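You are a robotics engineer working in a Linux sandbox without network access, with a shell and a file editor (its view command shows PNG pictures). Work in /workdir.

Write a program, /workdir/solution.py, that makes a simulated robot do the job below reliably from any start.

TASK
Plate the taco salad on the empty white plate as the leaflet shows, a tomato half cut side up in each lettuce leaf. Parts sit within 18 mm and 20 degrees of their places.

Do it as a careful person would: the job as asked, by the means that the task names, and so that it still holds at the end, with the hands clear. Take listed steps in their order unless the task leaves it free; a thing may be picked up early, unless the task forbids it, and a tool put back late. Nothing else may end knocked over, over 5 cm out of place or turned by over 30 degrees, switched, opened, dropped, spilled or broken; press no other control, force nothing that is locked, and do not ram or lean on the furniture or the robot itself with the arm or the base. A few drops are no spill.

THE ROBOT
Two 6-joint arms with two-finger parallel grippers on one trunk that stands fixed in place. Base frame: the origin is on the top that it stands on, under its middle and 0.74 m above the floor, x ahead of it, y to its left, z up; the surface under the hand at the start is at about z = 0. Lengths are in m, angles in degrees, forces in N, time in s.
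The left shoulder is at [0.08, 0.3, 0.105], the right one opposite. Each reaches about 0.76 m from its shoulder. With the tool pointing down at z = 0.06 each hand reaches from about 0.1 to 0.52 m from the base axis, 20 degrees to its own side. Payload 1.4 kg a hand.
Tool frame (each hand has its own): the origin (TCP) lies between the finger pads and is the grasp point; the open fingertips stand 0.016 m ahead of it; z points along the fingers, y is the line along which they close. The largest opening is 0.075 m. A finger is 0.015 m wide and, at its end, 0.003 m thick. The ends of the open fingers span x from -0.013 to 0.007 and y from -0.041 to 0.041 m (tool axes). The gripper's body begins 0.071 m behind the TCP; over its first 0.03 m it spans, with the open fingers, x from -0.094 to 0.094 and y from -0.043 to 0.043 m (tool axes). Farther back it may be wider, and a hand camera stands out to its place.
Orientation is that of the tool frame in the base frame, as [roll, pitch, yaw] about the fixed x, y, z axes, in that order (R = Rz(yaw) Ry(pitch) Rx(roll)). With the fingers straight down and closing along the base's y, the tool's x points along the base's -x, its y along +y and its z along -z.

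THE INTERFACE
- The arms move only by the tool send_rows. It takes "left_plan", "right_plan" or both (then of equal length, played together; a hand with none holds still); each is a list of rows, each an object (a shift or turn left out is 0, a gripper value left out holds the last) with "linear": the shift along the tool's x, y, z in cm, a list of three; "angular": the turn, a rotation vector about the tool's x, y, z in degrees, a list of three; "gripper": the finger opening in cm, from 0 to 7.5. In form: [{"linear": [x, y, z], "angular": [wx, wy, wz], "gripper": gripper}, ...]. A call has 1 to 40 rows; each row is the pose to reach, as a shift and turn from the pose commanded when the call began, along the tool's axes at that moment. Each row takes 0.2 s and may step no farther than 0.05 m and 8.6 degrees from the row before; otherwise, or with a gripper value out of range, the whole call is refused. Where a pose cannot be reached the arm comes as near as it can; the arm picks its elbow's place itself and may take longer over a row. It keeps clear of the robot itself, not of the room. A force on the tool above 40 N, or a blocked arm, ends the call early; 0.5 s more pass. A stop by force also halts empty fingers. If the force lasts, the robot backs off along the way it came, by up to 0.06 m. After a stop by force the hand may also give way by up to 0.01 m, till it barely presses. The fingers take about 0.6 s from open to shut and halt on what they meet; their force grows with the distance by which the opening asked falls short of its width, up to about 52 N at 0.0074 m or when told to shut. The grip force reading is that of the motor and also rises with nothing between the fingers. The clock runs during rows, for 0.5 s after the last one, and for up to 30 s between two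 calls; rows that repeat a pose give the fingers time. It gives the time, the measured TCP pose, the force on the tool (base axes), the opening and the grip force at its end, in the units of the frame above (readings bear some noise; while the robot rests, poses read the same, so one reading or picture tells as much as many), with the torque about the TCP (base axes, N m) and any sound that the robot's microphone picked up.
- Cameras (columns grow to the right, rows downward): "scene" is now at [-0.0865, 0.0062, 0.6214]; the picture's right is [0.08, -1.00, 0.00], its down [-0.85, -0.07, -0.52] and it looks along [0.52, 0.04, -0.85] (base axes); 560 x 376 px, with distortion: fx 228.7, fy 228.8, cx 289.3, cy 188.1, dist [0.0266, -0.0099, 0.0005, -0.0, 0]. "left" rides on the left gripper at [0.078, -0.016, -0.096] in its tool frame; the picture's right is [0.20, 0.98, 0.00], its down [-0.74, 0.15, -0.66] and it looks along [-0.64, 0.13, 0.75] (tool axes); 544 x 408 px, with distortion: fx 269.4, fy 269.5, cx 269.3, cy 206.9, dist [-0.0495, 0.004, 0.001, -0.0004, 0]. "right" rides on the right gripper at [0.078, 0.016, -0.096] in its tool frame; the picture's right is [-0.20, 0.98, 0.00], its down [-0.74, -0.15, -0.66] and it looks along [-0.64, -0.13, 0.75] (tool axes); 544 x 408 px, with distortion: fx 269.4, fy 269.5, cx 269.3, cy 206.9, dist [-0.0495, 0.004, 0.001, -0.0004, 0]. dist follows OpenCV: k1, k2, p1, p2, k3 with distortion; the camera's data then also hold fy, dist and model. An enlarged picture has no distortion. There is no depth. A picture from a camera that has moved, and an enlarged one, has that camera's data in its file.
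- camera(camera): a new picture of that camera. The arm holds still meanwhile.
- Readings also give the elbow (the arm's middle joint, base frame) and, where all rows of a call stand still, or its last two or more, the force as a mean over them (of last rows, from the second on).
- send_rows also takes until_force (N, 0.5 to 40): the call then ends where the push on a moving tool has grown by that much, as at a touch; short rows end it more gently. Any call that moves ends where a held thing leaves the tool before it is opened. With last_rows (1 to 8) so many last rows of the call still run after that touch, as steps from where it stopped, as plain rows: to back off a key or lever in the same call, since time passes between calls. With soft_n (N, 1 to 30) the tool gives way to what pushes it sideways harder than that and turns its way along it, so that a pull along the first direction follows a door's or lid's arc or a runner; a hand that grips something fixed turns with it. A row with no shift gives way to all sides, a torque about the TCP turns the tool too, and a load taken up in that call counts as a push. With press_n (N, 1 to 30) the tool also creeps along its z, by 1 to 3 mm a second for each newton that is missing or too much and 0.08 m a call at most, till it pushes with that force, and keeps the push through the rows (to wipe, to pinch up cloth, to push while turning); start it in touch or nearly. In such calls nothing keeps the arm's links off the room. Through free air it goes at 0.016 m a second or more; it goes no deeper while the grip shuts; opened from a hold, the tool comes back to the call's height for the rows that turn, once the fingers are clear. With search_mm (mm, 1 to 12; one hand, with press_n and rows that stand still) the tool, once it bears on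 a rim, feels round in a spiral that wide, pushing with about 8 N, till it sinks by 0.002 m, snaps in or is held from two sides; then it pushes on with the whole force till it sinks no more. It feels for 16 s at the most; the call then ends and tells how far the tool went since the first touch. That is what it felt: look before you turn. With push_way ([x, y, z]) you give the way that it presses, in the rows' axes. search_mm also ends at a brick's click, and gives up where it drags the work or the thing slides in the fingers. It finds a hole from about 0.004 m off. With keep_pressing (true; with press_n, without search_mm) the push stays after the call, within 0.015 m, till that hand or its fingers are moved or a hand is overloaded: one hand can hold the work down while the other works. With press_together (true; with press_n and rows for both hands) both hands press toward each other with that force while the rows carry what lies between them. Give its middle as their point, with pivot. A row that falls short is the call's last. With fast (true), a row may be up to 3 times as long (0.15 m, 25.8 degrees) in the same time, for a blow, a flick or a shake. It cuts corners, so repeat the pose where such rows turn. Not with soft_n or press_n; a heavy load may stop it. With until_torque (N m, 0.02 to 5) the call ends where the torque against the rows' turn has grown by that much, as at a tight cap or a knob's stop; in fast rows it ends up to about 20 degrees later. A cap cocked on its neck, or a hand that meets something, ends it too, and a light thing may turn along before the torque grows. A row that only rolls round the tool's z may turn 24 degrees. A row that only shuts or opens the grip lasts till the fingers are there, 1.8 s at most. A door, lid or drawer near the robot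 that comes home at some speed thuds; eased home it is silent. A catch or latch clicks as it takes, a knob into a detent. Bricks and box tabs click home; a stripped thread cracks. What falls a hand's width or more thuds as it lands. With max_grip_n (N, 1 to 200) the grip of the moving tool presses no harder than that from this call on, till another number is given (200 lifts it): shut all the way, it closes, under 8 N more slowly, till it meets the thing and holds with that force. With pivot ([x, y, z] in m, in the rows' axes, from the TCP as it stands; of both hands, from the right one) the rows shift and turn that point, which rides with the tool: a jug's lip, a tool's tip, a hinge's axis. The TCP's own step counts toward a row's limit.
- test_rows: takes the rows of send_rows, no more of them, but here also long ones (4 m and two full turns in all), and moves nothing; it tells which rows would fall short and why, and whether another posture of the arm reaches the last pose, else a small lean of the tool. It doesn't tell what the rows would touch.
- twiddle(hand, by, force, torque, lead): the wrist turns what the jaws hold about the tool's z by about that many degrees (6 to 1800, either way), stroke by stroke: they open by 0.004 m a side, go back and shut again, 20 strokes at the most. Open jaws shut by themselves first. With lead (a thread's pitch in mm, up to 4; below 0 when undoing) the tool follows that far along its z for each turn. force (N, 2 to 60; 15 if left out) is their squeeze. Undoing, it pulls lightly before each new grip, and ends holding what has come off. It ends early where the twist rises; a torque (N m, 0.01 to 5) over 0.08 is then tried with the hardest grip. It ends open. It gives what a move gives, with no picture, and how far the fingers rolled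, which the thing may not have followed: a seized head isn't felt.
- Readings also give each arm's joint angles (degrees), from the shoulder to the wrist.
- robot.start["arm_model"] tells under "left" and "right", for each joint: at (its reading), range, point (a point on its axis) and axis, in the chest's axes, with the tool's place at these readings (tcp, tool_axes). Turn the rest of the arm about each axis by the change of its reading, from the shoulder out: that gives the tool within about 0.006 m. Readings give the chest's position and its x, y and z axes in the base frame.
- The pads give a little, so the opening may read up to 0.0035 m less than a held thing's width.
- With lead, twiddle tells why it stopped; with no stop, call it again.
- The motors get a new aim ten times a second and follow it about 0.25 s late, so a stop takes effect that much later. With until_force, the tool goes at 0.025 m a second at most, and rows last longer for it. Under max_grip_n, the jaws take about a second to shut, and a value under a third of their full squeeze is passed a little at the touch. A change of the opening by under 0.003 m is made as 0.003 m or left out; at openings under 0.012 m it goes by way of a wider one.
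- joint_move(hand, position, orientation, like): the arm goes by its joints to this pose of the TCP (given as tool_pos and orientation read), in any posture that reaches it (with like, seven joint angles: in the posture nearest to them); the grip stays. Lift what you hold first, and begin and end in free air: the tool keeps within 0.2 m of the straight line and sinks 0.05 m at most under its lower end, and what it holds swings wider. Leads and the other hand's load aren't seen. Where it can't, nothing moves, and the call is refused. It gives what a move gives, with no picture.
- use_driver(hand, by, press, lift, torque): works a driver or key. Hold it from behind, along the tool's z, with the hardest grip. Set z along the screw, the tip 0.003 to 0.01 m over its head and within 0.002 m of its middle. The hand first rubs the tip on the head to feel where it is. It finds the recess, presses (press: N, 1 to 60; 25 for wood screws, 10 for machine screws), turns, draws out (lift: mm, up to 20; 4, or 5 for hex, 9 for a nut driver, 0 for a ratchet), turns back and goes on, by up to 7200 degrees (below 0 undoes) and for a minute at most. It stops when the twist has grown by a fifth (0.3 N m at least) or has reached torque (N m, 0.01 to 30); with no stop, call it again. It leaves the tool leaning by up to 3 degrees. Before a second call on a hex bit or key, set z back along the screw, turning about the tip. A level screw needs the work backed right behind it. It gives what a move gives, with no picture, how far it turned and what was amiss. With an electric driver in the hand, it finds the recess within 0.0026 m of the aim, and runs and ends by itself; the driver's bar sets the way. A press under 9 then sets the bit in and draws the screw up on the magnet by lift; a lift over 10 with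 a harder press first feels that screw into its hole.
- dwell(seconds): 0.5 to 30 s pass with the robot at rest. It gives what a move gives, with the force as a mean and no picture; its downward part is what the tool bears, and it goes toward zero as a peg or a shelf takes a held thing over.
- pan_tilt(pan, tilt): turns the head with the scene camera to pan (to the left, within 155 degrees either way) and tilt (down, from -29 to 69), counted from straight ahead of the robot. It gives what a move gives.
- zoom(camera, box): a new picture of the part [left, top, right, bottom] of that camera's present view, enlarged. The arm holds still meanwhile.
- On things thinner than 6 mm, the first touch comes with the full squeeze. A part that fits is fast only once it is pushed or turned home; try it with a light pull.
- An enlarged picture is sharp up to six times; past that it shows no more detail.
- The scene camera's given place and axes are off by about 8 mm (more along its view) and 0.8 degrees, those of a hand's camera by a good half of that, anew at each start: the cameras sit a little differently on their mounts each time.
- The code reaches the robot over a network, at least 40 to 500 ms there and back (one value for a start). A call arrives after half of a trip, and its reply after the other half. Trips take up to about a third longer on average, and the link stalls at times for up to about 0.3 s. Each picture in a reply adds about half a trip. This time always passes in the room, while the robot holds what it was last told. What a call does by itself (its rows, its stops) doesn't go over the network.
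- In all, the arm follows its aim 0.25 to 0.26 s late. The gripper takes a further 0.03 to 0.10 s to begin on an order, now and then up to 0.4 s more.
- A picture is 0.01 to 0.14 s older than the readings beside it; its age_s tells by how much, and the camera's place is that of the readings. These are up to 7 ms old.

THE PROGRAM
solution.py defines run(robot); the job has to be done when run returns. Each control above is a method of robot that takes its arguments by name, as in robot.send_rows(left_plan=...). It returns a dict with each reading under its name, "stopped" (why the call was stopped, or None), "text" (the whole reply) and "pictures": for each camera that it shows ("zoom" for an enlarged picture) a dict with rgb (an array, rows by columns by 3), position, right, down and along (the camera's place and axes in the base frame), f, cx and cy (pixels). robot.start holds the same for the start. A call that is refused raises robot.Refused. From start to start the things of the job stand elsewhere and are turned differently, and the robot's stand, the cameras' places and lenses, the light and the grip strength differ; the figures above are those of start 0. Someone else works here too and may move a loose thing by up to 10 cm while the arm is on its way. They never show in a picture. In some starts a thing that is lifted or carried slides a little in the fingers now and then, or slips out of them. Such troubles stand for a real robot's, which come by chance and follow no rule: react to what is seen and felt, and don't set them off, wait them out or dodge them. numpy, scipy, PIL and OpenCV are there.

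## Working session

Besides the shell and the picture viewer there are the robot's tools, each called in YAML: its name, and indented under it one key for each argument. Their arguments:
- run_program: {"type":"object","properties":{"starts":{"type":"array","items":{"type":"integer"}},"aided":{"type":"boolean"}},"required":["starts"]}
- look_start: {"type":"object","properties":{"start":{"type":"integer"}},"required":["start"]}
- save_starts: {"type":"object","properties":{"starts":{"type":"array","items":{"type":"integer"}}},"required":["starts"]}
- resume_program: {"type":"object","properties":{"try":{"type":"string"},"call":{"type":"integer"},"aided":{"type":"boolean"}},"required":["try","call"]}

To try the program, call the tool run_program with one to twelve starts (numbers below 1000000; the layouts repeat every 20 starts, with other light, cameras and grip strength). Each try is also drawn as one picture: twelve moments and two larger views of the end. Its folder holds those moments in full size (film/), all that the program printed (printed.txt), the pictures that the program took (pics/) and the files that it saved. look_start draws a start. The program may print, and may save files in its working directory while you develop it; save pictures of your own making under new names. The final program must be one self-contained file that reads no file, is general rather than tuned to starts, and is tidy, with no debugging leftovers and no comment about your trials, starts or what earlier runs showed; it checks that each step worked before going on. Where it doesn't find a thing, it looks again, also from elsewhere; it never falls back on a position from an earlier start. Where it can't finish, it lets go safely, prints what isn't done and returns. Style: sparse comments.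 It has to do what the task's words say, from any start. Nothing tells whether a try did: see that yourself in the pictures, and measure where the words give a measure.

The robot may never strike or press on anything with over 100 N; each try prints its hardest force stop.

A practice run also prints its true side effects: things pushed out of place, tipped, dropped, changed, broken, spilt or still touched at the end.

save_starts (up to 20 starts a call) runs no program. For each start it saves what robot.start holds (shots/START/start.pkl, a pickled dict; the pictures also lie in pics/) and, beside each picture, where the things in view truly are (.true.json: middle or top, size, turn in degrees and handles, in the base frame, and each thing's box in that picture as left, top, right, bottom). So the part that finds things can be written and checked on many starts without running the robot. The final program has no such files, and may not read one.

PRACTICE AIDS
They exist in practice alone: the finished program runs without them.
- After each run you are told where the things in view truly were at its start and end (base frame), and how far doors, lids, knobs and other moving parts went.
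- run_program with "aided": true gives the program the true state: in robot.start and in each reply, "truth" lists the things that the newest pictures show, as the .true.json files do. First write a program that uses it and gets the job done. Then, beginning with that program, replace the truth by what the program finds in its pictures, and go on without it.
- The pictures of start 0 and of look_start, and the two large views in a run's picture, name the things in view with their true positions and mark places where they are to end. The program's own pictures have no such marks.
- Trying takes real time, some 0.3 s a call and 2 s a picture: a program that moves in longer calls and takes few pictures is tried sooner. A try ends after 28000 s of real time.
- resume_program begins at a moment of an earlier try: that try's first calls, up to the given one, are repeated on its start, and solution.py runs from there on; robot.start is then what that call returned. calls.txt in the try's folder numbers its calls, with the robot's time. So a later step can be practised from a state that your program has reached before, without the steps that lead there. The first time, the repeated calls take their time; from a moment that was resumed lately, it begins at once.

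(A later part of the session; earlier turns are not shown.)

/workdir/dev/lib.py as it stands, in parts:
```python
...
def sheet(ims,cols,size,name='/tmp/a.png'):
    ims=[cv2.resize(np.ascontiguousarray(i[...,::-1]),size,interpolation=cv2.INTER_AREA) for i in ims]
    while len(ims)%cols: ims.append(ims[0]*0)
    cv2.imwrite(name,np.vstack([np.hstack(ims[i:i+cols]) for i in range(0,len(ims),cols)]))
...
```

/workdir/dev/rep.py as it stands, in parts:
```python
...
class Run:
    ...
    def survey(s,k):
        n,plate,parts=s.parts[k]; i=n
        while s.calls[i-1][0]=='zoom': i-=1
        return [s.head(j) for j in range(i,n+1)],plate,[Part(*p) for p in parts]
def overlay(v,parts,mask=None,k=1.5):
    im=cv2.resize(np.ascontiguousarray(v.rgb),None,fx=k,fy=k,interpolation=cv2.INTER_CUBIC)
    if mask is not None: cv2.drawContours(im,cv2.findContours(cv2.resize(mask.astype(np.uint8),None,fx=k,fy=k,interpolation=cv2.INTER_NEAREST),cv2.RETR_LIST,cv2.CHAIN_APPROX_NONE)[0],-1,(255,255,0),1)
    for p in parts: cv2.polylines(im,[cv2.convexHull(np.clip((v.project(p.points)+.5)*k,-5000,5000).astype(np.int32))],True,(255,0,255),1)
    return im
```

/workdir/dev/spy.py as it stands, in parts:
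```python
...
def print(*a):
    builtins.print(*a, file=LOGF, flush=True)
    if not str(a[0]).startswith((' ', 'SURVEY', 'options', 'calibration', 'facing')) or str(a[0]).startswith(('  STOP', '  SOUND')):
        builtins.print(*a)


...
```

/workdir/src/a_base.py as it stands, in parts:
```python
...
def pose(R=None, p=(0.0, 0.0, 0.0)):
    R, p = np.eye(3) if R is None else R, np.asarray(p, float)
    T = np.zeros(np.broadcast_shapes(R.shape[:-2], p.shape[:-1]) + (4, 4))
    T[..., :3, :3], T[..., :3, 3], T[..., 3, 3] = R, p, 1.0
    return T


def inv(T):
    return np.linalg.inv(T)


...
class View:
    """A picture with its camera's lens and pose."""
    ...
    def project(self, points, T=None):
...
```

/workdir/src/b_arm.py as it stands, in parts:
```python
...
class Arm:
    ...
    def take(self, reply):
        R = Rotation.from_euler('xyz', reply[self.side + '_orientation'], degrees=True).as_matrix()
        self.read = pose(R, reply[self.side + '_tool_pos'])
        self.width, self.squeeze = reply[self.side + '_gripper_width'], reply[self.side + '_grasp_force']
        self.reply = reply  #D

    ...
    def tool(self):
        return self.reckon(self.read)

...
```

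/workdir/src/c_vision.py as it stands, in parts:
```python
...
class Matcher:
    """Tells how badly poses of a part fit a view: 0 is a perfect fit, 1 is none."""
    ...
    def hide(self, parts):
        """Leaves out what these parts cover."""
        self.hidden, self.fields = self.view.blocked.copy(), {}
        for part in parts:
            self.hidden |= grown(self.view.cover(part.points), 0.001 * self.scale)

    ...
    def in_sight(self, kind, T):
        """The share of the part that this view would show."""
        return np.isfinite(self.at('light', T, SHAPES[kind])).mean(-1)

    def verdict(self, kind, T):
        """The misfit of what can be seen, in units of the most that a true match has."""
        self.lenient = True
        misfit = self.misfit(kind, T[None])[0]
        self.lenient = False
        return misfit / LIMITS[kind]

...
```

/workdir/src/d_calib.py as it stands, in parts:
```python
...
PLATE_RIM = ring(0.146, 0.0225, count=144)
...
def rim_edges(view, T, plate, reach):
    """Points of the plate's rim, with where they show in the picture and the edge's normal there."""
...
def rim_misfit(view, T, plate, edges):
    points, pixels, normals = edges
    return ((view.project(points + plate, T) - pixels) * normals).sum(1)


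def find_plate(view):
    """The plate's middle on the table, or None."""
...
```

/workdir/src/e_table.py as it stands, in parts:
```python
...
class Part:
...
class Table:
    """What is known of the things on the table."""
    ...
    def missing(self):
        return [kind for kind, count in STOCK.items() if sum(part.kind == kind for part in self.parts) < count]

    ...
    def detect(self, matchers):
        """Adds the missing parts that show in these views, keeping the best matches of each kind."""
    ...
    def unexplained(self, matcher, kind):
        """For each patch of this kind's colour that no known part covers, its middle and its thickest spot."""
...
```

```bash
cd /workdir; cat src/f_plan.py; cat dev/rep.py; ls runs | tail -20; cat runs/069_start45/log.txt | tail -70
```

```text
# ---------------------------------------------------------------- planning

# The leaflet's steps: each part with its bearing from the plate's middle, counted from the far side.
STEPS = [[('bowl', None)],
         [('leaf', 0), ('leaf', 68), ('leaf', -68)],
         [('tomato', 0), ('tomato', 68), ('tomato', -68)],
         [('sour cream', -156), ('salsa', 156)],
         [('lime', 115), ('lime', -115)]]
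CIRCLE = 0.091
FACING = {'bowl': -90 * DEG, 'leaf': 90 * DEG, 'lime': -90 * DEG}
PERIOD = {'bowl': 360 * DEG, 'leaf': 180 * DEG, 'lime': 360 * DEG}
FOOTPRINT = {'bowl': (0.059, 0.059), 'leaf': (0.0425, 0.023), 'lime': (0.023, 0.014), 'tomato': (0.0155, 0.0155),
             'salsa': (0.0225, 0.0225), 'sour cream': (0.0225, 0.0225)}
WIDTH = {'bowl': 0.007, 'leaf': 0.046, 'lime': 0.042, 'tomato': 0.031, 'salsa': 0.045, 'sour cream': 0.045}
# The grip force, in N, for the parts that are firm enough to shut on.
SQUEEZE = {'lime': 4, 'salsa': 6, 'sour cream': 6}
# How far a part may lean when it is set down, in degrees.
LEAN = {'bowl': 0, 'leaf': 12, 'lime': 8, 'tomato': 28, 'salsa': 3, 'sour cream': 3}
HAND_BALLS = np.array([[0, 0, 0, 0.025], [-0.004, 0, -0.06, 0.068], [0.071, 0, -0.1, 0.036], [-0.045, 0, -0.092, 0.081]])
NEVER = 1e3


def grasps(kind):
    """Tool poses in the part's frame, by style and spin; those of one style differ by the part's symmetry."""
    def grasp(spin, roll, pitch, point, depth):
        R = rot_z(spin * DEG) @ rot([roll * DEG, 0, 0]) @ rot([0, pitch * DEG, 0]) @ DOWN
        return pose(R, point + R @ [0.002, 0, depth - 0.016])

    pitches = (-30, -20, -10, 0, 10, 20, 30)
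    if kind == 'bowl':
        return np.array([[grasp(valley + side * 90, side * 26, pitch, heading(valley * DEG) * 0.0475 + 0.016 * UP, 0.008)]
                         for valley in np.arange(22.5, 360, 45) for side in (-1, 1) for pitch in (-12, 0, 12)])
    if kind == 'lime':
        return np.array([[grasp(spin, roll, pitch, np.array([0, -0.0045, -0.004]), 0.004)]
                         for spin in (-90, 90) for roll in (-5, 0, 5) for pitch in (-55, -45, *pitches, 45, 55)])
    if kind == 'leaf':
        return np.array([[grasp(spin, roll, pitch, 0.01 * UP, 0.013) for spin in (0, 180)]
                         for roll in (-8, 0, 8) for pitch in pitches])
    if kind == 'tomato':
        return np.array([[grasp(spin, roll, pitch, 0.007 * UP, 0.0095) for spin in range(0, 360, 15)]
                         for roll in (-10, 0, 10) for pitch in (-50, -40, *pitches, 40, 50)])
    return np.array([[grasp(spin, roll, pitch, 0.005 * UP, 0.011) for spin in range(0, 360, 15)]
                     for roll in (-4, 0, 4) for pitch in pitches])


GRASPS = {kind: grasps(kind) for kind in STOCK}


def canted(tools, bowl):
    """The tool poses, leaned away from the bowl about the fingertips till its wall jams between the fingers."""
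    tips = tools @ pose(p=0.016 * UP)
    out = (tips - bowl.T)[..., :3, 3] * [1, 1, 0]
    out /= np.linalg.norm(out, axis=-1, keepdims=True)
    angle = 16 * DEG + np.maximum(0, -out @ bowl.T[:3, 2])
    turn = rot(np.cross(UP, out) * angle[..., None])
    return pose(turn @ tips[..., :3, :3], tips[..., :3, 3]) @ pose(p=-0.016 * UP)


class Planner:
    """Chooses grasps and set-down poses that the arms reach with room to spare."""

    def __init__(self, table, arms):
        self.table, self.arms = table, arms
        self.failed = []

    def avoid(self, arm, tool, cost):
        self.failed.append((arm, tool, cost))

    def body_room(self, tools):
        """Roughly how far the hand stays from the head's post and the arms' feet."""
        balls, rooms = apply(tools, HAND_BALLS[:, :3]), []
        for start, way, radius in [(np.zeros(3), np.array([-0.16, 0, 0.6]), 0.03),
                                   *((arm.chain.base, 0.098 * UP, 0.062) for arm in self.arms)]:
            share = np.clip((balls - start) @ way / (way @ way), 0, 1)
            rooms.append(np.linalg.norm(balls - start - share[..., None] * way, axis=-1) - radius - HAND_BALLS[:, 3])
        return np.min(rooms, (0, -1))

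    def wall_room(self, tools):
        """How far the hand stays from the wall behind the leaflet."""
        ahead = apply(inv(self.table.leaflet) @ tools, np.array([[-0.048, 0, -0.16], [0.0, 0, -0.06]]))[..., 0]
        return SHEET[2, 0] - 0.115 - ahead.max(-1)

    def way(self, arm, goal):
        """Poses that lead high over the table and round the post to this one, drawn in if the wall may be near."""
        stops = [shifted(T, UP * max(0, 0.125 - T[2, 3])) for T in (arm.tool, goal)]
        if self.table.leaflet is None or self.wall_room(arm.between(*stops)).min() < 0.01:
            bearings = [np.arctan2(*(T[:3, 3] - arm.chain.base)[1::-1]) for T in stops]
            stops[1:1] = [arm.folded(arm.outward * max(arm.outward * bearing, -1.0)) for bearing in bearings]
        for i in range(len(stops) - 1, 0, -1):
            leg = arm.between(stops[i - 1], stops[i])
            room = self.body_room(leg)
            if room.min() < min(0.02, room[0] - 0.004, room[-1] - 0.004) and abs(leg[room.argmin(), 1, 3]) < 0.2:
                stops.insert(i, shifted(leg[room.argmin()], [0.04 - room.min(), 0, 0]))
        return [*stops, goal]

    def clearance(self, points, part, around):
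        """How far these sets of points stay from all but this part; around is the pose that it has or gets."""
        table = self.table
        x, y, z = np.moveaxis(apply(inv(table.leaflet), points), -1, 0)
        least = np.maximum(0.48 * z - 0.88 * x - 0.012, np.abs(y) - 0.22)
        out = np.linalg.norm(points[..., :2] - table.plate[:2], axis=-1)
        least = np.minimum(least, np.maximum(np.abs(out - 0.142) - 0.004, z - 0.022))
        for other in table.parts:
            if other is not part and gap(other.T, around) < 0.26:
                a, b = FOOTPRINT[other.kind]
                x, y, _ = np.moveaxis((points - other.T[:3, 3]) @ rot_z(yaw_of(other.T)), -1, 0)
                size = np.hypot(x / a, y / b) + 1e-6
                aside = (size - 1) * size / (np.hypot(x / a ** 2, y / b ** 2) + 1e-6)
                if part and part.kind == 'tomato' and holds(other, around):
                    aside = np.abs(aside) - 0.002
                least = np.minimum(least, np.maximum(aside, z - other.points[:, 2].max()))
        return least.min(-1)

    def hand_room(self, tools, opening, part, around):
        points = np.vstack([finger_points(opening, -1), finger_points(opening, 1), BODY])
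        points = apply(tools, np.vstack([points, points[:80:2] - 0.025 * UP]))
        return np.minimum(self.clearance(points, part, around), points[:, 80:80 + len(BODY), 2].min(1) - 0.015)

    def costs(self, arm, tools, extra, opening, part, around, level, wanted):
        """The cost of each tool pose, from its reach, its tilt and the room round the hand."""
        slack = arm.slack(tools)[1]
        tips = apply(tools, np.array([[x, side * opening / 2, 0.016] for x in (-0.006, 0.005) for side in (-1, 1)]))
        cost = (extra + (np.arccos(-tools[:, 2, 2].clip(-1, 1)) / (22 * DEG)) ** 2 + NEVER * (slack < 0)
                + np.maximum(0, 1 - slack / (6 * DEG)) ** 2
                + (np.maximum(0, 0.012 - np.minimum(self.body_room(tools), self.wall_room(tools))) / 0.007) ** 2
                + (np.maximum(0, level + 0.003 - tips[..., 2].min(1)) / 0.002) ** 2)
        order = np.argsort(cost)
        cost[order[600:]] += NEVER
        order = order[cost[order] < NEVER]
        if len(order):
            room = self.hand_room(tools[order], opening, part, around)
            cost[order] += (np.maximum(0, wanted - room) / 0.0025) ** 2
        return cost

    def set_down(self, arm, part, grasp, target, free, keep=None):
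        """The cheapest way to stand the part on the target with this grasp: its cost and the tool's pose.

        Given a planned pose to keep near, it may twist and lean more, as the grasp is never quite the planned one."""
        kind, width, lean = part.kind, WIDTH[part.kind], LEAN[part.kind]
        period = 15 * DEG if free or kind not in PERIOD else PERIOD[kind]
        spins = wrap(np.arange(round(2 * np.pi / period)) * period)
        twists, sizes = np.zeros(1), [lean / 2, lean] if lean else []
        if keep is not None:
            twists, sizes = np.radians([0, -6, 6] if period > 1 else [0]), [*sizes, lean + 3, lean + 7]
        leans = np.vstack([[0, 0, 0], *(ring(size * DEG, 0, count=8) for size in sizes)])
        nudges = np.zeros((1, 3))
        if kind in ('leaf', 'lime') and not free:
            nudges = np.vstack([nudges, ring(0.0035, 0, count=8)]) @ target[:3, :3].T
        level = apply(target, SHAPES[kind])[:, 2].min()
        turns = target[:3, :3] @ rot_z(np.add.outer(spins, twists).ravel())
        poses = resting(kind, pose(rot(leans) @ turns[:, None], target[:3, 3]), level)
        poses = shifted(poses[:, :, None], nudges)
        turning = np.add.outer((kind in ('bowl', 'lime')) * np.sqrt(np.abs(spins)), 2.0 * (twists != 0))
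        leaning = 1.5 * (np.linalg.norm(leans, axis=1) / (max(lean, 4) * DEG)) ** 2
        extra = (turning.reshape(-1, 1, 1) + leaning[:, None] + 0.7 * nudges.any(1)).ravel()
        tools = poses.reshape(-1, 4, 4) @ grasp
        cost = self.costs(arm, tools, extra + turn_from(keep, tools), width + 0.007, part, target, level, 0.005)
        return cost.min(), tools[cost.argmin()]

    def transfer(self, arm, part, target, free=False, keep=None):
        """The cheapest way for this arm to bring the part to the target: its cost and the tool's pose at the pick."""
        styles = GRASPS[part.kind]
        tools = (part.T @ styles).reshape(-1, 4, 4)
        extra = turn_from(keep, tools) + sum(cost * np.exp(-(turn_from(T, tools) / 0.35) ** 2)
                                             for which, T, cost in self.failed if which is arm and gap(T, part.T) < 0.07)
        setting = WIDTH[part.kind] + 0.011, part, part.T, part.points[:, 2].min(), 0.006
        if part.kind == 'bowl':
            over_lettuce = styles[:, 0, 0, 3] > 0
            extra = extra + over_lettuce + self.costs(arm, canted(tools, part), -4, *setting)
        picks = self.costs(arm, tools, extra, *setting).reshape(styles.shape[:2])
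        best = (NEVER, None)
        for style in np.argsort(picks.min(1)):
            if picks[style].min() < best[0]:
                grasp = styles[style, picks[style].argmin()]
                cost = picks[style].min() + self.set_down(arm, part, grasp, target, free)[0]
                if cost < best[0]:
                    best = (cost, part.T @ grasp)
        return best

    def halfway(self, part, target):
        """A free spot that both arms reach, before the plate or on it."""
        table = self.table
        grid = np.array([[x, y, 0.0] for x in np.arange(-0.3, 0.11, 0.015) for y in np.arange(-0.15, 0.151, 0.015)])
        size, out = max(FOOTPRINT[part.kind]), np.linalg.norm(grid, axis=1)
        keep = (out < 0.125 - min(FOOTPRINT[part.kind]) - 0.005) | (out > 0.15 + size) & (grid[:, 0] < 0)
        spots, on_plate = apply(table.layout, grid[keep]), out[keep] < 0.13
        room = np.array([min([gap(other.T, pose(p=spot)) - max(FOOTPRINT[other.kind]) for other in table.parts
                              if other is not part] + [np.linalg.norm(spot) - 0.08]) for spot in spots])
        far = np.max([np.abs(np.linalg.norm(spots - arm.chain.base, axis=1) - 0.32) for arm in self.arms], 0)
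        cost = (far / 0.08) ** 2 + (np.maximum(0, size + 0.03 - room) / 0.015) ** 2 + 1.0 * on_plate
        best = cost.argmin()
        return resting(part.kind, pose(target[:3, :3], spots[best]), FLOOR * on_plate[best])

    def route(self, arm, part, start, end):
        """Poses that carry the part low, and round the bowl, from above one tool pose to above another."""
        grasp = inv(part.T) @ start
        stops = [start, end]
        for bowl in (other for other in self.table.parts if other.kind == 'bowl' and other is not part):
            direct = arm.between(start, end)
            if np.linalg.norm(direct[:, :2, 3] - bowl.T[:2, 3], axis=1).min() < 0.08:
                ways = np.array([start[:2, 3], end[:2, 3], arm.chain.base[:2]]) - bowl.T[:2, 3]
                way = [1, 1, 0.2] @ (ways / np.linalg.norm(ways, axis=1, keepdims=True))
                stops.insert(1, pose(direct[40, :3, :3], bowl.T[:3, 3] + 0.13 * np.r_[way / np.linalg.norm(way), 0]))
        shape = apply(inv(grasp), SHAPES[part.kind][::4])
        for height in (0.042, 0.057, 0.08):
            raised = [shifted(T, UP * (height - apply(T, shape)[:, 2].min())) for T in stops]
            path = arm.leaned(np.concatenate([arm.between(A, B)[2::3] for A, B in zip(raised, raised[1:])]))
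            if all(min(self.clearance(apply(T, shape), part, T), self.hand_room(T[None], arm.width, part, T)[0]) > 0.007
                   for T in shifted(path, -0.011 * UP)):
                break
        return raised
from t_views import *
class Run:
    def __init__(s,name):
        s.dir=sorted(glob.glob(f'/workdir/runs/{name}')or glob.glob(f'/workdir/runs/{name}*'))[0]
        s.start,s.calls,s.parts,s.seat,s.white,s.leaflet,s.facing,arms=pickle.load(open(s.dir+'/calls.pkl','rb'))
        s.arms=[Arm(FakeRobot(s.start),side) for side in('left','right')]
        for a,c in zip(s.arms,arms): a.offsets,a.seat,a.white=c
    def head(s,n):
        """view of call n (1-based)"""
        full=[View(c[2]['pictures']['scene']) for c in s.calls[:n] if c[0]=='camera' and c[1]['camera']=='scene'][-1]
        v=View(list(s.calls[n-1][2]['pictures'].values())[0],s.white); v.T=full.given@s.seat@inv(full.given)@v.given; return v
    def survey(s,k):
        n,plate,parts=s.parts[k]; i=n
        while s.calls[i-1][0]=='zoom': i-=1
        return [s.head(j) for j in range(i,n+1)],plate,[Part(*p) for p in parts]
def overlay(v,parts,mask=None,k=1.5):
    im=cv2.resize(np.ascontiguousarray(v.rgb),None,fx=k,fy=k,interpolation=cv2.INTER_CUBIC)
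    if mask is not None: cv2.drawContours(im,cv2.findContours(cv2.resize(mask.astype(np.uint8),None,fx=k,fy=k,interpolation=cv2.INTER_NEAREST),cv2.RETR_LIST,cv2.CHAIN_APPROX_NONE)[0],-1,(255,255,0),1)
    for p in parts: cv2.polylines(im,[cv2.convexHull(np.clip((v.project(p.points)+.5)*k,-5000,5000).astype(np.int32))],True,(255,0,255),1)
    return im
062_start12
063_start12
064_start1
064_start10
064_start12
064_start2
064_start34
064_start7
065_start12
066_start10
067_start12
068_start10
069_start2
069_start40
069_start43
069_start44
069_start45
069_start46
069_start48
069_start49
  rim [112, 112] 111 [-0.1  0.4 -0.1]
  put (0.07 1.00) [-1.2 -0.2  0.5] yaw -73 tilt 0 | err [5.1 9.6 0.9] yaw -39 ttilt 0 z 0.017
SURVEY 266 11  worst lime 0.75 bow2/4 lea3/5 lea3/4 lea4/5 tom3/3
options [(5.2, 0, 'r', False), (6.3, 0, 'r', False)]
  hover tomato True (0.13 1.00) shift [-1.5 -0.9  0.7] z 1.6 tilt 34 | err [-0.5  7.8  0.6] yaw 75 ttilt 38 z 0.01
  shut True 0.029 2.0 tilt 6 opening 53 elbow 121
  in hand 1.42 [2.5 2.  2.1] [-0.1  0.9  0.2] 0.029 2.0 | err [-1.8 11.   1.2] yaw 78 ttilt 17 z 0.06
  rim [46, 44] 44 [-0.   2.2 -2.9]
  set down 2.2 tilt 26 lean 14 off [0. 0. 0.] elbow 46
  miss [-1.2 -0.4 -3.3] [0.1 0.8 3.4] then [0.2 0.6 1. ]
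  rim [54, 54] 54 [-0.1  2.1  0.2]
  put (0.25 0.20) [0.2 0.6 0. ] yaw 90 tilt 0 | err [ 4.  11.1  0.4] yaw 79 ttilt 0 z 0.017
SURVEY 297 11  worst lime 0.74 bow2/5 lea3/5 lea3/3 lea4/5 tom0/1 tom3/3
options [(6.3, 68, 'r', False), (9.8, 68, 'r', True)]
  hover tomato True (0.14 1.00) shift [-2.6  1.9  1.4] z 1.8 tilt 41 | err [-1.6 10.5  0.4] yaw -31 ttilt 44 z 0.011
  STOP 309 stopped in row 1 (right hand): the held thing left the tool; the commanded pose is now the measured one
  SHORT []
  shut True 0.0285 2.7 tilt 7 opening 53 elbow 73
  in hand 1.57 [-0.6  0.4 -0.3] [-0.2  0.8  0. ] 0.0285 2.9 | err [ 0.8 11.4  3.9] yaw -40 ttilt 17 z 0.063
  rim [46, 46] 45 [-9.6 -3.8 -1.3]
  set down 2.6 tilt 27 lean 14 off [0. 0. 0.] elbow 45
  rim [56, 56] 56 [-0.4 -0.3  0.6]
  put (0.23 0.14) [-0.2  1.   0. ] yaw 90 tilt 0 | err [-4.8  8.6  0.4] yaw -42 ttilt 0 z 0.017
SURVEY 328 11  worst lime 0.73 bow2/4 lea3/5 lea4/5 lea4/5 tom0/1 tom2/3 tom3/3
options [(1.7, 156, 'l', False), (2.6, -156, 'l', False)]
  hover salsa True (0.12 1.00) shift [-3.   0.7  1.9] z 7.2 tilt 0 | err [-1.7  7.4  0.2] yaw 14 ttilt 0 z 0.022
  shut True 0.0441 6.3 tilt 0 opening 67 elbow 117
  in hand 0.32 [-0.1  1.4 -0.3] [-0.  -0.1  0.1] 0.0441 6.4 | err [-1.1  6.   1.4] yaw 14 ttilt 1 z 0.094
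  rim [110, 110] 113 [ 1.3 -2.  -0.4]
  set down 0.0 tilt 0 lean 0 off [0. 0. 0.] elbow 124
  miss [0.2 0.9 0.9] [-1.3  1.5  3.4] then [-0.   0.5  0. ]
  rim [109, 109] 109 [ 0.  -0.4  0.1]
  put (0.31 1.00) [ 0.8 -0.  -0. ] yaw -27 tilt 0 | err [-0.2  2.9 -0. ] yaw 1 ttilt 0 z 0.021
  lost tomato [397.  111.1  17.4] (0.24 0.25)
SURVEY 367 10 ['tomato'] worst lime 0.74 bow3/4 lea3/5 lea4/4 lea4/6 tom2/3 tom3/3 sal2/3
options []
SURVEY 433 10 ['tomato'] worst lime 0.74 bow3/4 lea3/5 lea4/4 lea4/5 tom2/3 tom3/3 sal2/2
options []
SURVEY 500 10 ['tomato'] worst lime 0.74 bow3/4 lea3/5 lea4/4 lea4/6 tom2/3 tom3/3 sal2/2
options [(2.6, -156, 'l', False), (1002.3, -156, 'r', False)]
  hover sour cream True (0.11 1.00) shift [-0.9  1.5 -1. ] z 2.7 tilt 15 | err [-2.6  4.2  2.8] yaw 53 ttilt 16 z 0.02
  shut True 0.0441 9.5 tilt 4 opening 67 elbow 141
  in hand 0.48 [0.2 3.1 0.1] [ 0.3  1.  -0.1] 0.0441 9.3 | err [0.2 2.3 2.6] yaw 54 ttilt 3 z 0.068
  rim [49, 49] 51 [ 1.6 -0.2 -1.7]
  set down 0.2 tilt 10 lean 0 off [0. 0. 0.] elbow 124
  rim [67, 67] 67 [-0.3 -0.4  0.3]
  put (0.21 1.00) [0.3 1.6 1.9] yaw 30 tilt 0 | err [1.5 2.4 1.9] yaw 54 ttilt 0 z 0.021
SURVEY 539 10 ['tomato'] worst lime 0.73 bow3/4 lea3/5 lea5/4 lea4/6 tom2/3 tom3/3 sou3/2 sal2/2
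options [(2.5, -115, 'r', False), (3.0, 115, 'l', False)]
  hover lime True (0.58 1.00) shift [ 6.4 -9.8  0.9] z 1.6 tilt 0 | err [ 7.6 -2.5  1.6] yaw 4 ttilt 0 z 0.012
  shut True 0.0408 4.1 tilt 0 opening 64 elbow 132
  in hand 0.54 [ 0.8 -0.3  0.3] [ 0.2  1.8 -0.3] 0.0408 3.9 | err [-0.8  8.3  1.9] yaw 3 ttilt 4 z 0.054
  rim [96, 96] 108 [ 5.4 -4.9  1.9]
  set down 1.1 tilt 2 lean 0 off [-3.3 -1.2  0. ] elbow 81
  miss [ 1.1 -0.7  3.1] [ 0.  -2.7  5.7] then [-0.1 -2.2  5.2]
  rim [113, 113] 112 [-0.6  1.1 -0.3]
  put (0.64 1.00) [-0.7 -3.2  3.1] yaw 0 tilt 9 | err [5.4 4.3 3.1] yaw 5 ttilt 0 z 0.018
SURVEY 577 10 ['tomato'] worst leaf 0.54 bow3/4 lea3/4 lea5/4 lea4/5 tom2/3 tom3/3 sou3/2 sal2/2 lim3/3
options [(7.0, 115, 'r', False), (8.0, 115, 'r', True)]
  hover lime True (0.18 1.00) shift [ 2.8 -0.7  0.6] z 7.9 tilt 0 | err [2.9 7.2 0.9] yaw 4 ttilt 0 z 0.019
  shut True 0.0403 7.2 tilt 10 opening 64 elbow 138
  in hand 0.35 [0.3 0.8 0.6] [-0.  -1.7 -0. ] 0.0403 6.5 | err [-3.8  3.1  3. ] yaw 4 ttilt 13 z 0.088
  rim [47, 47] 49 [-0.9 -0.8 -1.9]
  set down 4.1 tilt 16 lean 8 off [ 1.5 -3.2  2.6] elbow 40
  rim [61, 60] 61 [ 0.4  0.2 -0.3]
  put (1.60 0.01) [ 1.6 -3.5  0. ] yaw 0 tilt 0 | err [-6.9  3.   0. ] yaw 4 ttilt 0 z 0.018
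SURVEY 615 10 ['tomato'] worst lime 0.87 bow3/4 lea3/4 lea5/4 lea4/6 tom2/3 tom3/3 sou3/2 sal2/3 lim5/9 lim3/3
Not done: tomato at 0 degrees
FINAL tries {('leaf', 0): 2.0, ('tomato', 0): 5.0} cpu 71
SCORE bow5/2 lea1/-1 lea8/0 lea5/-9 tom1 tom9 tom8 sou5 sal3 lim8/-4 lim6/-4
```

```bash
cd /workdir/dev; cat t_views.py; cat > /tmp/t1.py <<'E'
import sys; sys.path.insert(0,'/workdir/dev')
from rep import *
r=Run('069_start45')
ims=[]
for k,(n,plate,parts) in enumerate(r.parts):
    if n in (297,328,367,433):
        vs,plate,ps=r.survey(k)
        v=vs[1]
        tom=Part('tomato',pose(p=[.397,.1111,.0174]))
        px=v.project(tom.T[:3,3])
        im=overlay(v,ps+[tom],k=4)
        x,y=(px*4).astype(int)
        ims.append(im[max(0,y-200):y+200,x-250:x+250])
        m=Matcher(v,plate); m.hide([p for p in ps if p.kind=='bowl'])
        print(n,m.in_sight('tomato',tom.T),m.verdict('tomato',tom.T))
from PIL import Image
h=min(i.shape[0] for i in ims)
Image.fromarray(np.hstack([i[:h] for i in ims])).save('/tmp/a.png')
E
python /tmp/t1.py; grep -n "lost\|SURVEY\|options" ../runs/069_start48/log.txt; cat ../runs/069_start46/log.txt
```

```text
from lib import *
def views(run):
    out=pickle.load(open(glob.glob(f'/workdir/runs/{run}*/views.pkl')[0],'rb'))
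    for r in out:
        v=View.__new__(View); v.__dict__.update(r['view']); r['view']=v
    return out
def mask_of(M,k): return None if k=='bowl' else M.masks[OUTLINES[k] if k in OUTLINES else LIPS[k][0]]
def crop(v,kind,Ts,txt,mask=None,S=240):
    px=v.project(Part(kind,Ts[0]).points); c=px.mean(0); r=max(np.ptp(px,axis=0).max()*0.8,10); k=S/2/r
    A=np.array([[k,0,S/2-c[0]*k],[0,k,S/2-c[1]*k]])
    im=cv2.warpAffine(np.ascontiguousarray(v.rgb),A,(S,S)); im=(255*(im/255)**.75).astype(np.uint8)
    if mask is not None:
        m=cv2.warpAffine(mask.astype(np.uint8)*255,A,(S,S))>127
        cv2.drawContours(im,cv2.findContours(m.astype(np.uint8),cv2.RETR_LIST,cv2.CHAIN_APPROX_NONE)[0],-1,(255,255,0),1)
    for T,col in zip(Ts,[(255,0,255),(0,255,255)]):
        sh=RIM if kind=='bowl' else POT_LIPS[0] if kind in LIPS else SHAPES[kind]
        p=(v.project(apply(T,sh))@A[:,:2].T+A[:,2]).astype(np.int32)
        cv2.polylines(im,[p if kind=='bowl' else cv2.convexHull(p)],True,col,1)
    cv2.putText(im,txt,(2,12),0,.45,(255,255,255),1); return im
if __name__=='__main__':
    V=views(sys.argv[1]); ims=[]
    for i,r in enumerate(V):
        if (r['label'] in sys.argv[2].split(',') or str(i) in sys.argv[2].split(',')) and (len(sys.argv)<4 or r['kind'][:4] in sys.argv[3]):
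            M=Matcher(r['view'],r['T'][:3,3])
            ims.append(crop(r['view'],r['kind'],[r['T'],r['before']],f"{i} {r['label']} n{r['n']} {r['side'][0]}",mask_of(M,r['kind'])))
    sheet(ims[:24],6,(240,240))
297 0.4015151515151515 2.324918
328 0.4015151515151515 2.2293603
367 0.32575757575757575 2.4097931
433 0.32575757575757575 2.4191568
3:SURVEY 43 11  worst leaf 0.7 
4:options [(4.6, None, 'l', False), (1002.2, None, 'r', False)]
17:SURVEY 74 11  worst leaf 0.48 bow2/3
18:options [(1.7, -68, 'r', False), (1.9, -68, 'r', False)]
30:SURVEY 106 11  worst leaf 0.7 bow2/3 lea2/7
31:options [(4.1, 0, 'l', False), (5.3, 0, 'l', False)]
35:SURVEY 119 11  worst leaf 0.83 bow2/3 lea1/8
36:options [(5.4, 0, 'l', False), (7.7, 68, 'l', False)]
47:SURVEY 153 11  worst leaf 0.87 bow2/4 lea3/4 lea1/9
48:options [(7.7, 68, 'r', True), (11.4, 68, 'l', False)]
56:SURVEY 184 11  worst leaf 0.83 bow3/4 lea3/4 lea1/8
57:options [(5.7, 68, 'l', False), (59.4, 68, 'r', False)]
67:SURVEY 214 11  worst leaf 0.71 bow2/4 lea3/4 lea3/4 lea2/7
68:options [(2.4, -68, 'r', False), (4.0, -68, 'r', False)]
79:SURVEY 244 11  worst leaf 0.8 bow2/4 lea3/4 lea3/4 lea1/8 tom1/3
80:options [(7.1, 0, 'r', False), (7.2, 0, 'r', False)]
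89:SURVEY 274 11  worst leaf 0.77 bow2/4 lea3/4 lea3/4 lea2/8 tom1/2 tom1/3
90:options [(9.6, 68, 'r', True), (11.2, 68, 'r', False)]
101:SURVEY 305 11  worst leaf 0.69 bow2/4 lea3/4 lea3/4 lea2/7 tom1/2 tom1/3
102:options [(2.4, 68, 'l', False), (13.4, 68, 'r', False)]
110:SURVEY 334 11  worst leaf 0.74 bow2/4 lea3/4 lea4/4 lea1/7 tom1/2 tom1/4 tom1/3
111:options [(1.7, 156, 'l', False), (2.7, -156, 'l', False)]
120:SURVEY 362 11  worst leaf 0.83 bow1/4 lea3/4 lea4/4 lea1/8 tom1/2 tom1/3 tom1/3 sal4/2
121:options [(2.7, -156, 'l', False), (1002.7, -156, 'r', False)]
129:SURVEY 390 11  worst leaf 0.83 bow1/4 lea3/4 lea4/4 lea1/8 tom1/2 tom1/3 tom1/3 sou1/2 sal4/2
130:options [(7.7, -115, 'r', True), (7.8, -115, 'r', True)]
139:SURVEY 418 11  worst leaf 0.83 bow1/4 lea3/4 lea4/4 lea1/8 tom1/1 tom1/3 tom1/3 sou1/2 sal4/2
140:options [(1.9, -115, 'l', False), (1.9, -115, 'r', False)]
148:  lost tomato [458.7 105.4  17.4] (0.14 0.30)
149:SURVEY 459 10 ['tomato'] worst leaf 0.9 bow2/4 lea3/4 lea4/4 lea1/9 tom1/4 tom1/3 sou1/2 sal4/2 lim2/5
150:options []
151:SURVEY 478 11  worst leaf 0.83 bow2/4 lea3/4 lea4/4 lea1/8 tom2/1 tom1/3 tom1/3 sou1/2 sal4/2 lim2/4
152:options [(8.0, 115, 'r', True), (10.3, 115, 'r', False)]
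161:SURVEY 507 11  worst leaf 0.81 bow2/4 lea3/4 lea4/4 lea1/8 tom2/2 tom1/4 tom1/3 sou1/2 sal4/2 lim2/5
162:options [(3.5, 115, 'l', False), (7.0, 115, 'r', False)]
172:SURVEY 534 11  worst leaf 0.89 bow1/4 lea3/4 lea3/4 lea1/9 tom2/5 tom1/4 tom1/3 sou1/2 sal4/1 lim3/6 lim2/4
The salad is not plated: the plate does not stand still
FINAL tries {} cpu 2
```

View /tmp/a.png

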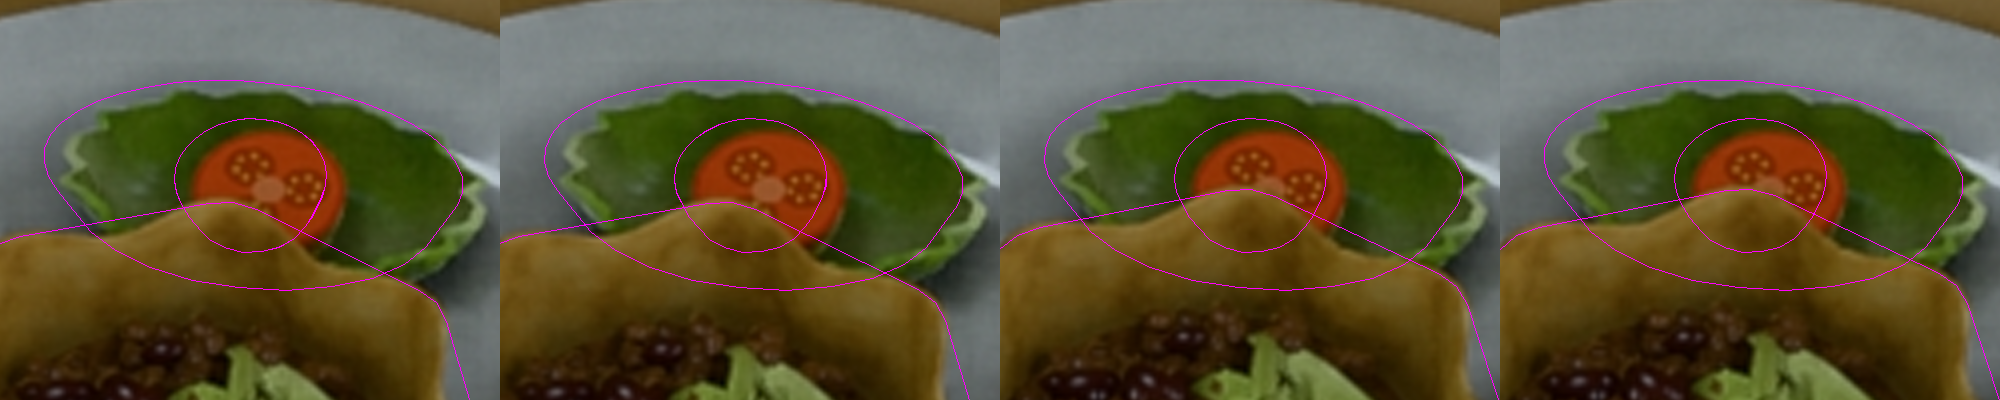

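```bash
cd /workdir/dev; cat lib.py; cat > /tmp/t1.py <<'E'
import sys; sys.path.insert(0,'/workdir/dev')
from rep import *
r=Run('069_start45')
ims=[]
for i,c in enumerate(r.calls):
    if 367<i<433 and c[0]=='camera' and c[1]['camera']!='scene':
        p=list(c[2]['pictures'].values())[0]
        im=np.ascontiguousarray(p['rgb']); cv2.putText(im,f"{i+1} {c[1]['camera']}",(5,20),0,.7,(255,255,255),2); ims.append(im)
sheet(ims,4,(400,300))
import shutil; shutil.copy('/tmp/a.png','/tmp/b.png')
E
python /tmp/t1.py; ls ../runs/069_start46 ../runs/069_start46/pics | head -60
```

```text
import pickle,glob,sys,os
for _f in sorted(glob.glob('/workdir/src/[a-y]_*.py')): exec(compile(open(_f).read(),_f,'exec'))
VERB=1
def log(*a,level=1):
    if level<=VERB: print(*a)
np.set_printoptions(linewidth=200,suppress=True,precision=1,legacy='1.25')
def load(run): return pickle.load(open(glob.glob(f'/workdir/runs/{run}*/rec.pkl')[0],'rb'))
def sheet(ims,cols,size,name='/tmp/a.png'):
    ims=[cv2.resize(np.ascontiguousarray(i[...,::-1]),size,interpolation=cv2.INTER_AREA) for i in ims]
    while len(ims)%cols: ims.append(ims[0]*0)
    cv2.imwrite(name,np.vstack([np.hstack(ims[i:i+cols]) for i in range(0,len(ims),cols)]))
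class FakeRobot:
    def __init__(s,st): s.start=st
RUNS=['006_start0']+['007_start%d'%s for s in (1,2,7,9,12,14,15,16,17)]
def loadr(run): return pickle.load(open(f'/workdir/runs/{run}/rec.pkl','rb'))
def white(rec,st,cam):
    r=[r for r in rec if r['cam']==cam and r['what'] in('all','calib')][0]
    v=View(r['pic']); m=v.cover(ring(0.08,0)+np.array(st['truth'][0]['centre']))&(v.rgb.max(2)>70)
    return np.median(v.rgb[m],0)
KIND={'filled tortilla bowl':'bowl','salsa pot':'salsa','sour cream pot':'sour cream','lettuce leaf':'leaf','vine tomato half':'tomato','lime wedge':'lime'}
def calibrated(run):
    """views with calibrated poses, truth shifted into the calibration's frame"""
    st,rec=loadr(run); seat,c=pickle.load(open(f'/tmp/cal_{run}.pkl','rb'))
    arms={s:Arm(FakeRobot(st),s) for s in c}; full=View(rec[0]['pic']); out=[]
    for r in rec:
        v=View(r['pic'])
        if r['cam']=='scene': v.T=full.given@seat@inv(full.given)@v.given
        else:
            a=arms[r['cam']]; v.tool=a.true_pose(r['read'],c[a.side][0]); v.T=v.tool@c[a.side][1]@inv(r['read'])@v.given
        v.white=white(rec,st,r['cam']); r['view']=v
    return st,rec
../runs/069_start46:
calls.pkl
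calls.txt
film
film.png
log.txt
pics
printed.txt
solution.py
views.pkl

../runs/069_start46/pics:
000_left.json
000_left.png
000_right.json
000_right.png
000_scene.json
000_scene.png
006_scene.json
006_scene.png
010_left.json
010_left.png
014_left.json
014_left.png
018_left.json
018_left.png
022_left.json
022_left.png
025_scene.json
025_scene.png
026_zoom.json
026_zoom.png
030_left.json
030_left.png
034_left.json
034_left.png
038_left.json
038_left.png
042_left.json
042_left.png
045_scene.json
045_scene.png
046_zoom.json
046_zoom.png
050_left.json
050_left.png
054_left.json
054_left.png
058_left.json
058_left.png
062_left.json
062_left.png
065_scene.json
065_scene.png
066_zoom.json
066_zoom.png
070_left.json
070_left.png
074_left.json
074_left.png
```

View /tmp/b.png

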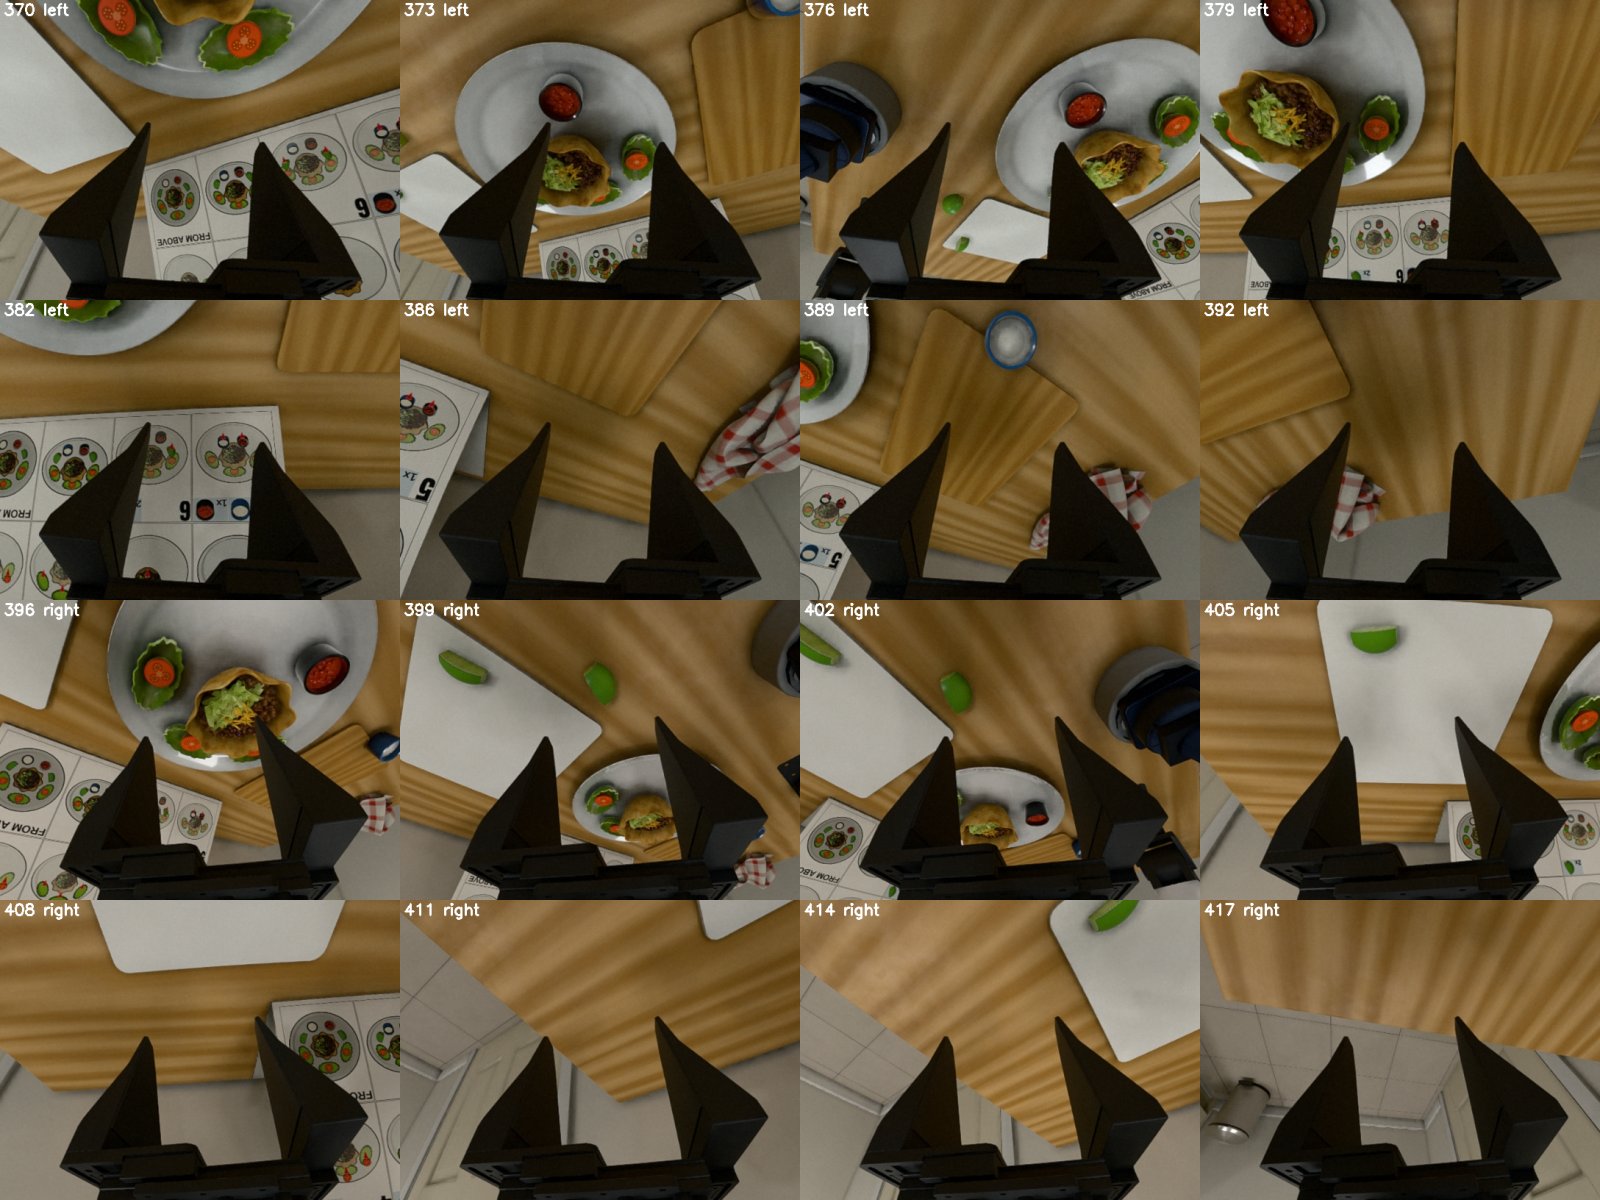

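```bash
cd /workdir/dev; cat > /tmp/t1.py <<'E'
import sys; sys.path.insert(0,'/workdir/dev')
from rep import *
import lib
lib.VERB=2
r=Run('069_start45')
n,plate,parts=[p for p in r.parts if p[0]==367][0]
t=Table(None); t.plate=plate; t.leaflet=r.leaflet; t.facing=r.facing; t.parts=[Part(*p) for p in parts]
arm=r.arms[0]
arm.take(r.calls[368][2])
pic=r.calls[369][2]['pictures']['left']
v=View(pic,arm.white); v.T=arm.tool@arm.seat@inv(arm.read)@v.given
m=Matcher(v,arm.tool[:3,3]*[1,1,0])
print(list(t.unexplained(m,'tomato')), m.scale)
t.detect([m])
print(t.missing())
cv2.imwrite('/tmp/a.png',overlay(v,t.parts,m.masks['scarlet'],2)[...,::-1])

r=Run('069_start46')
for i,c in enumerate(r.calls):
    if c[2].get('pictures') and c[1].get('camera')=='scene':
        v=View(list(c[2]['pictures'].values())[0]); print(i+1,c[0],find_plate(v)*1e3)
print([t['centre'] for t in r.start['truth'] if 'plate' in t['name']])
E
python /tmp/t1.py
```

```text
[array([[0.4, 0.1, 0. ],
       [0.4, 0.1, 0. ]])] 1277.5810244289062
  try tomato [394.4 106.1  16.3] 0.14 0.09 0.99
['tomato']
4 camera [365.2 152.1   0. ]
18 camera [365.3 152.1   0. ]
19 zoom [376.3 153.2   0. ]
33 camera [365.2 152.    0. ]
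34 zoom [376.4 153.3   0. ]
48 camera [365.2 152.2   0. ]
49 zoom [376.3 153.5   0. ]
63 camera [365.2 152.1   0. ]
64 zoom [376.2 153.2   0. ]
[[0.36, 0.15, 0.012]]
```

View /tmp/a.png

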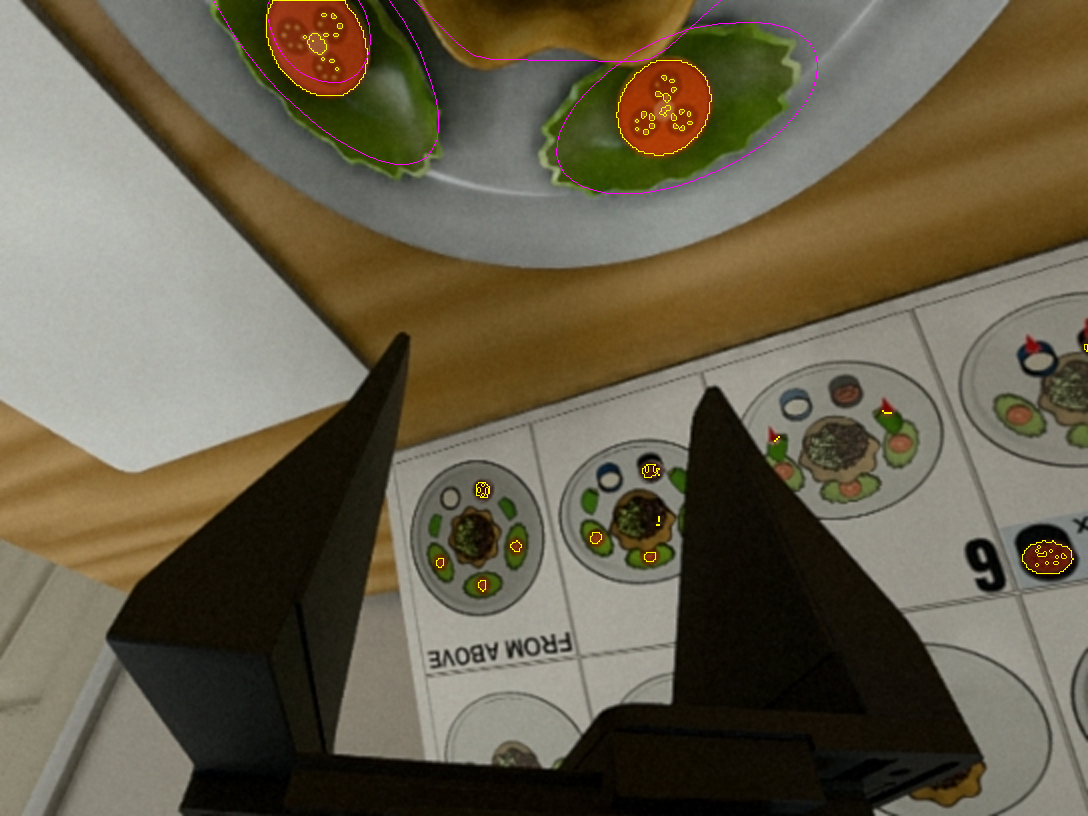

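```bash
cd /workdir/dev; cat > /tmp/t1.py <<'E'
import sys; sys.path.insert(0,'/workdir/dev')
from rep import *
r=Run('069_start46')
v=View(list(r.calls[18][2]['pictures'].values())[0])
p=find_plate(v)
im=cv2.resize(np.ascontiguousarray(v.rgb),None,fx=2,fy=2)
for q,col in ((p,(255,0,255)),(np.array([.3652,.152,0]),(0,255,255))):
    cv2.polylines(im,[(v.project(PLATE_RIM+q)*2).astype(np.int32)],True,col,1)
cv2.imwrite('/tmp/a.png',im[...,::-1])
for n in (17,18):
    v=View(list(r.calls[n][2]['pictures'].values())[0])
    x=np.array([.37,.152,0]); scale=v.focal[0]/np.linalg.norm(v.T[:3,3]-x)
    for reach in (.016,.008,.004):
        e=rim_edges(v,v.T,x,reach*scale)
        x=least_squares(lambda p: rim_misfit(v,v.T,p,e),x,loss='soft_l1').x
        print(n,len(e[0]),x*1e3,np.std(rim_misfit(v,v.T,x,e)))
E
python /tmp/t1.py
```

```text
17 131 [352.4 147.   25.4] 0.273250834179774
17 132 [352.3 147.   25.5] 0.24993831385801052
17 132 [352.5 147.1  25.3] 0.2747942892200837
18 117 [357.1 147.6  18.1] 0.4576793619937102
18 116 [357.  147.6  18.2] 0.4629308028618909
18 116 [357.  147.6  18.2] 0.4496822042262868
```

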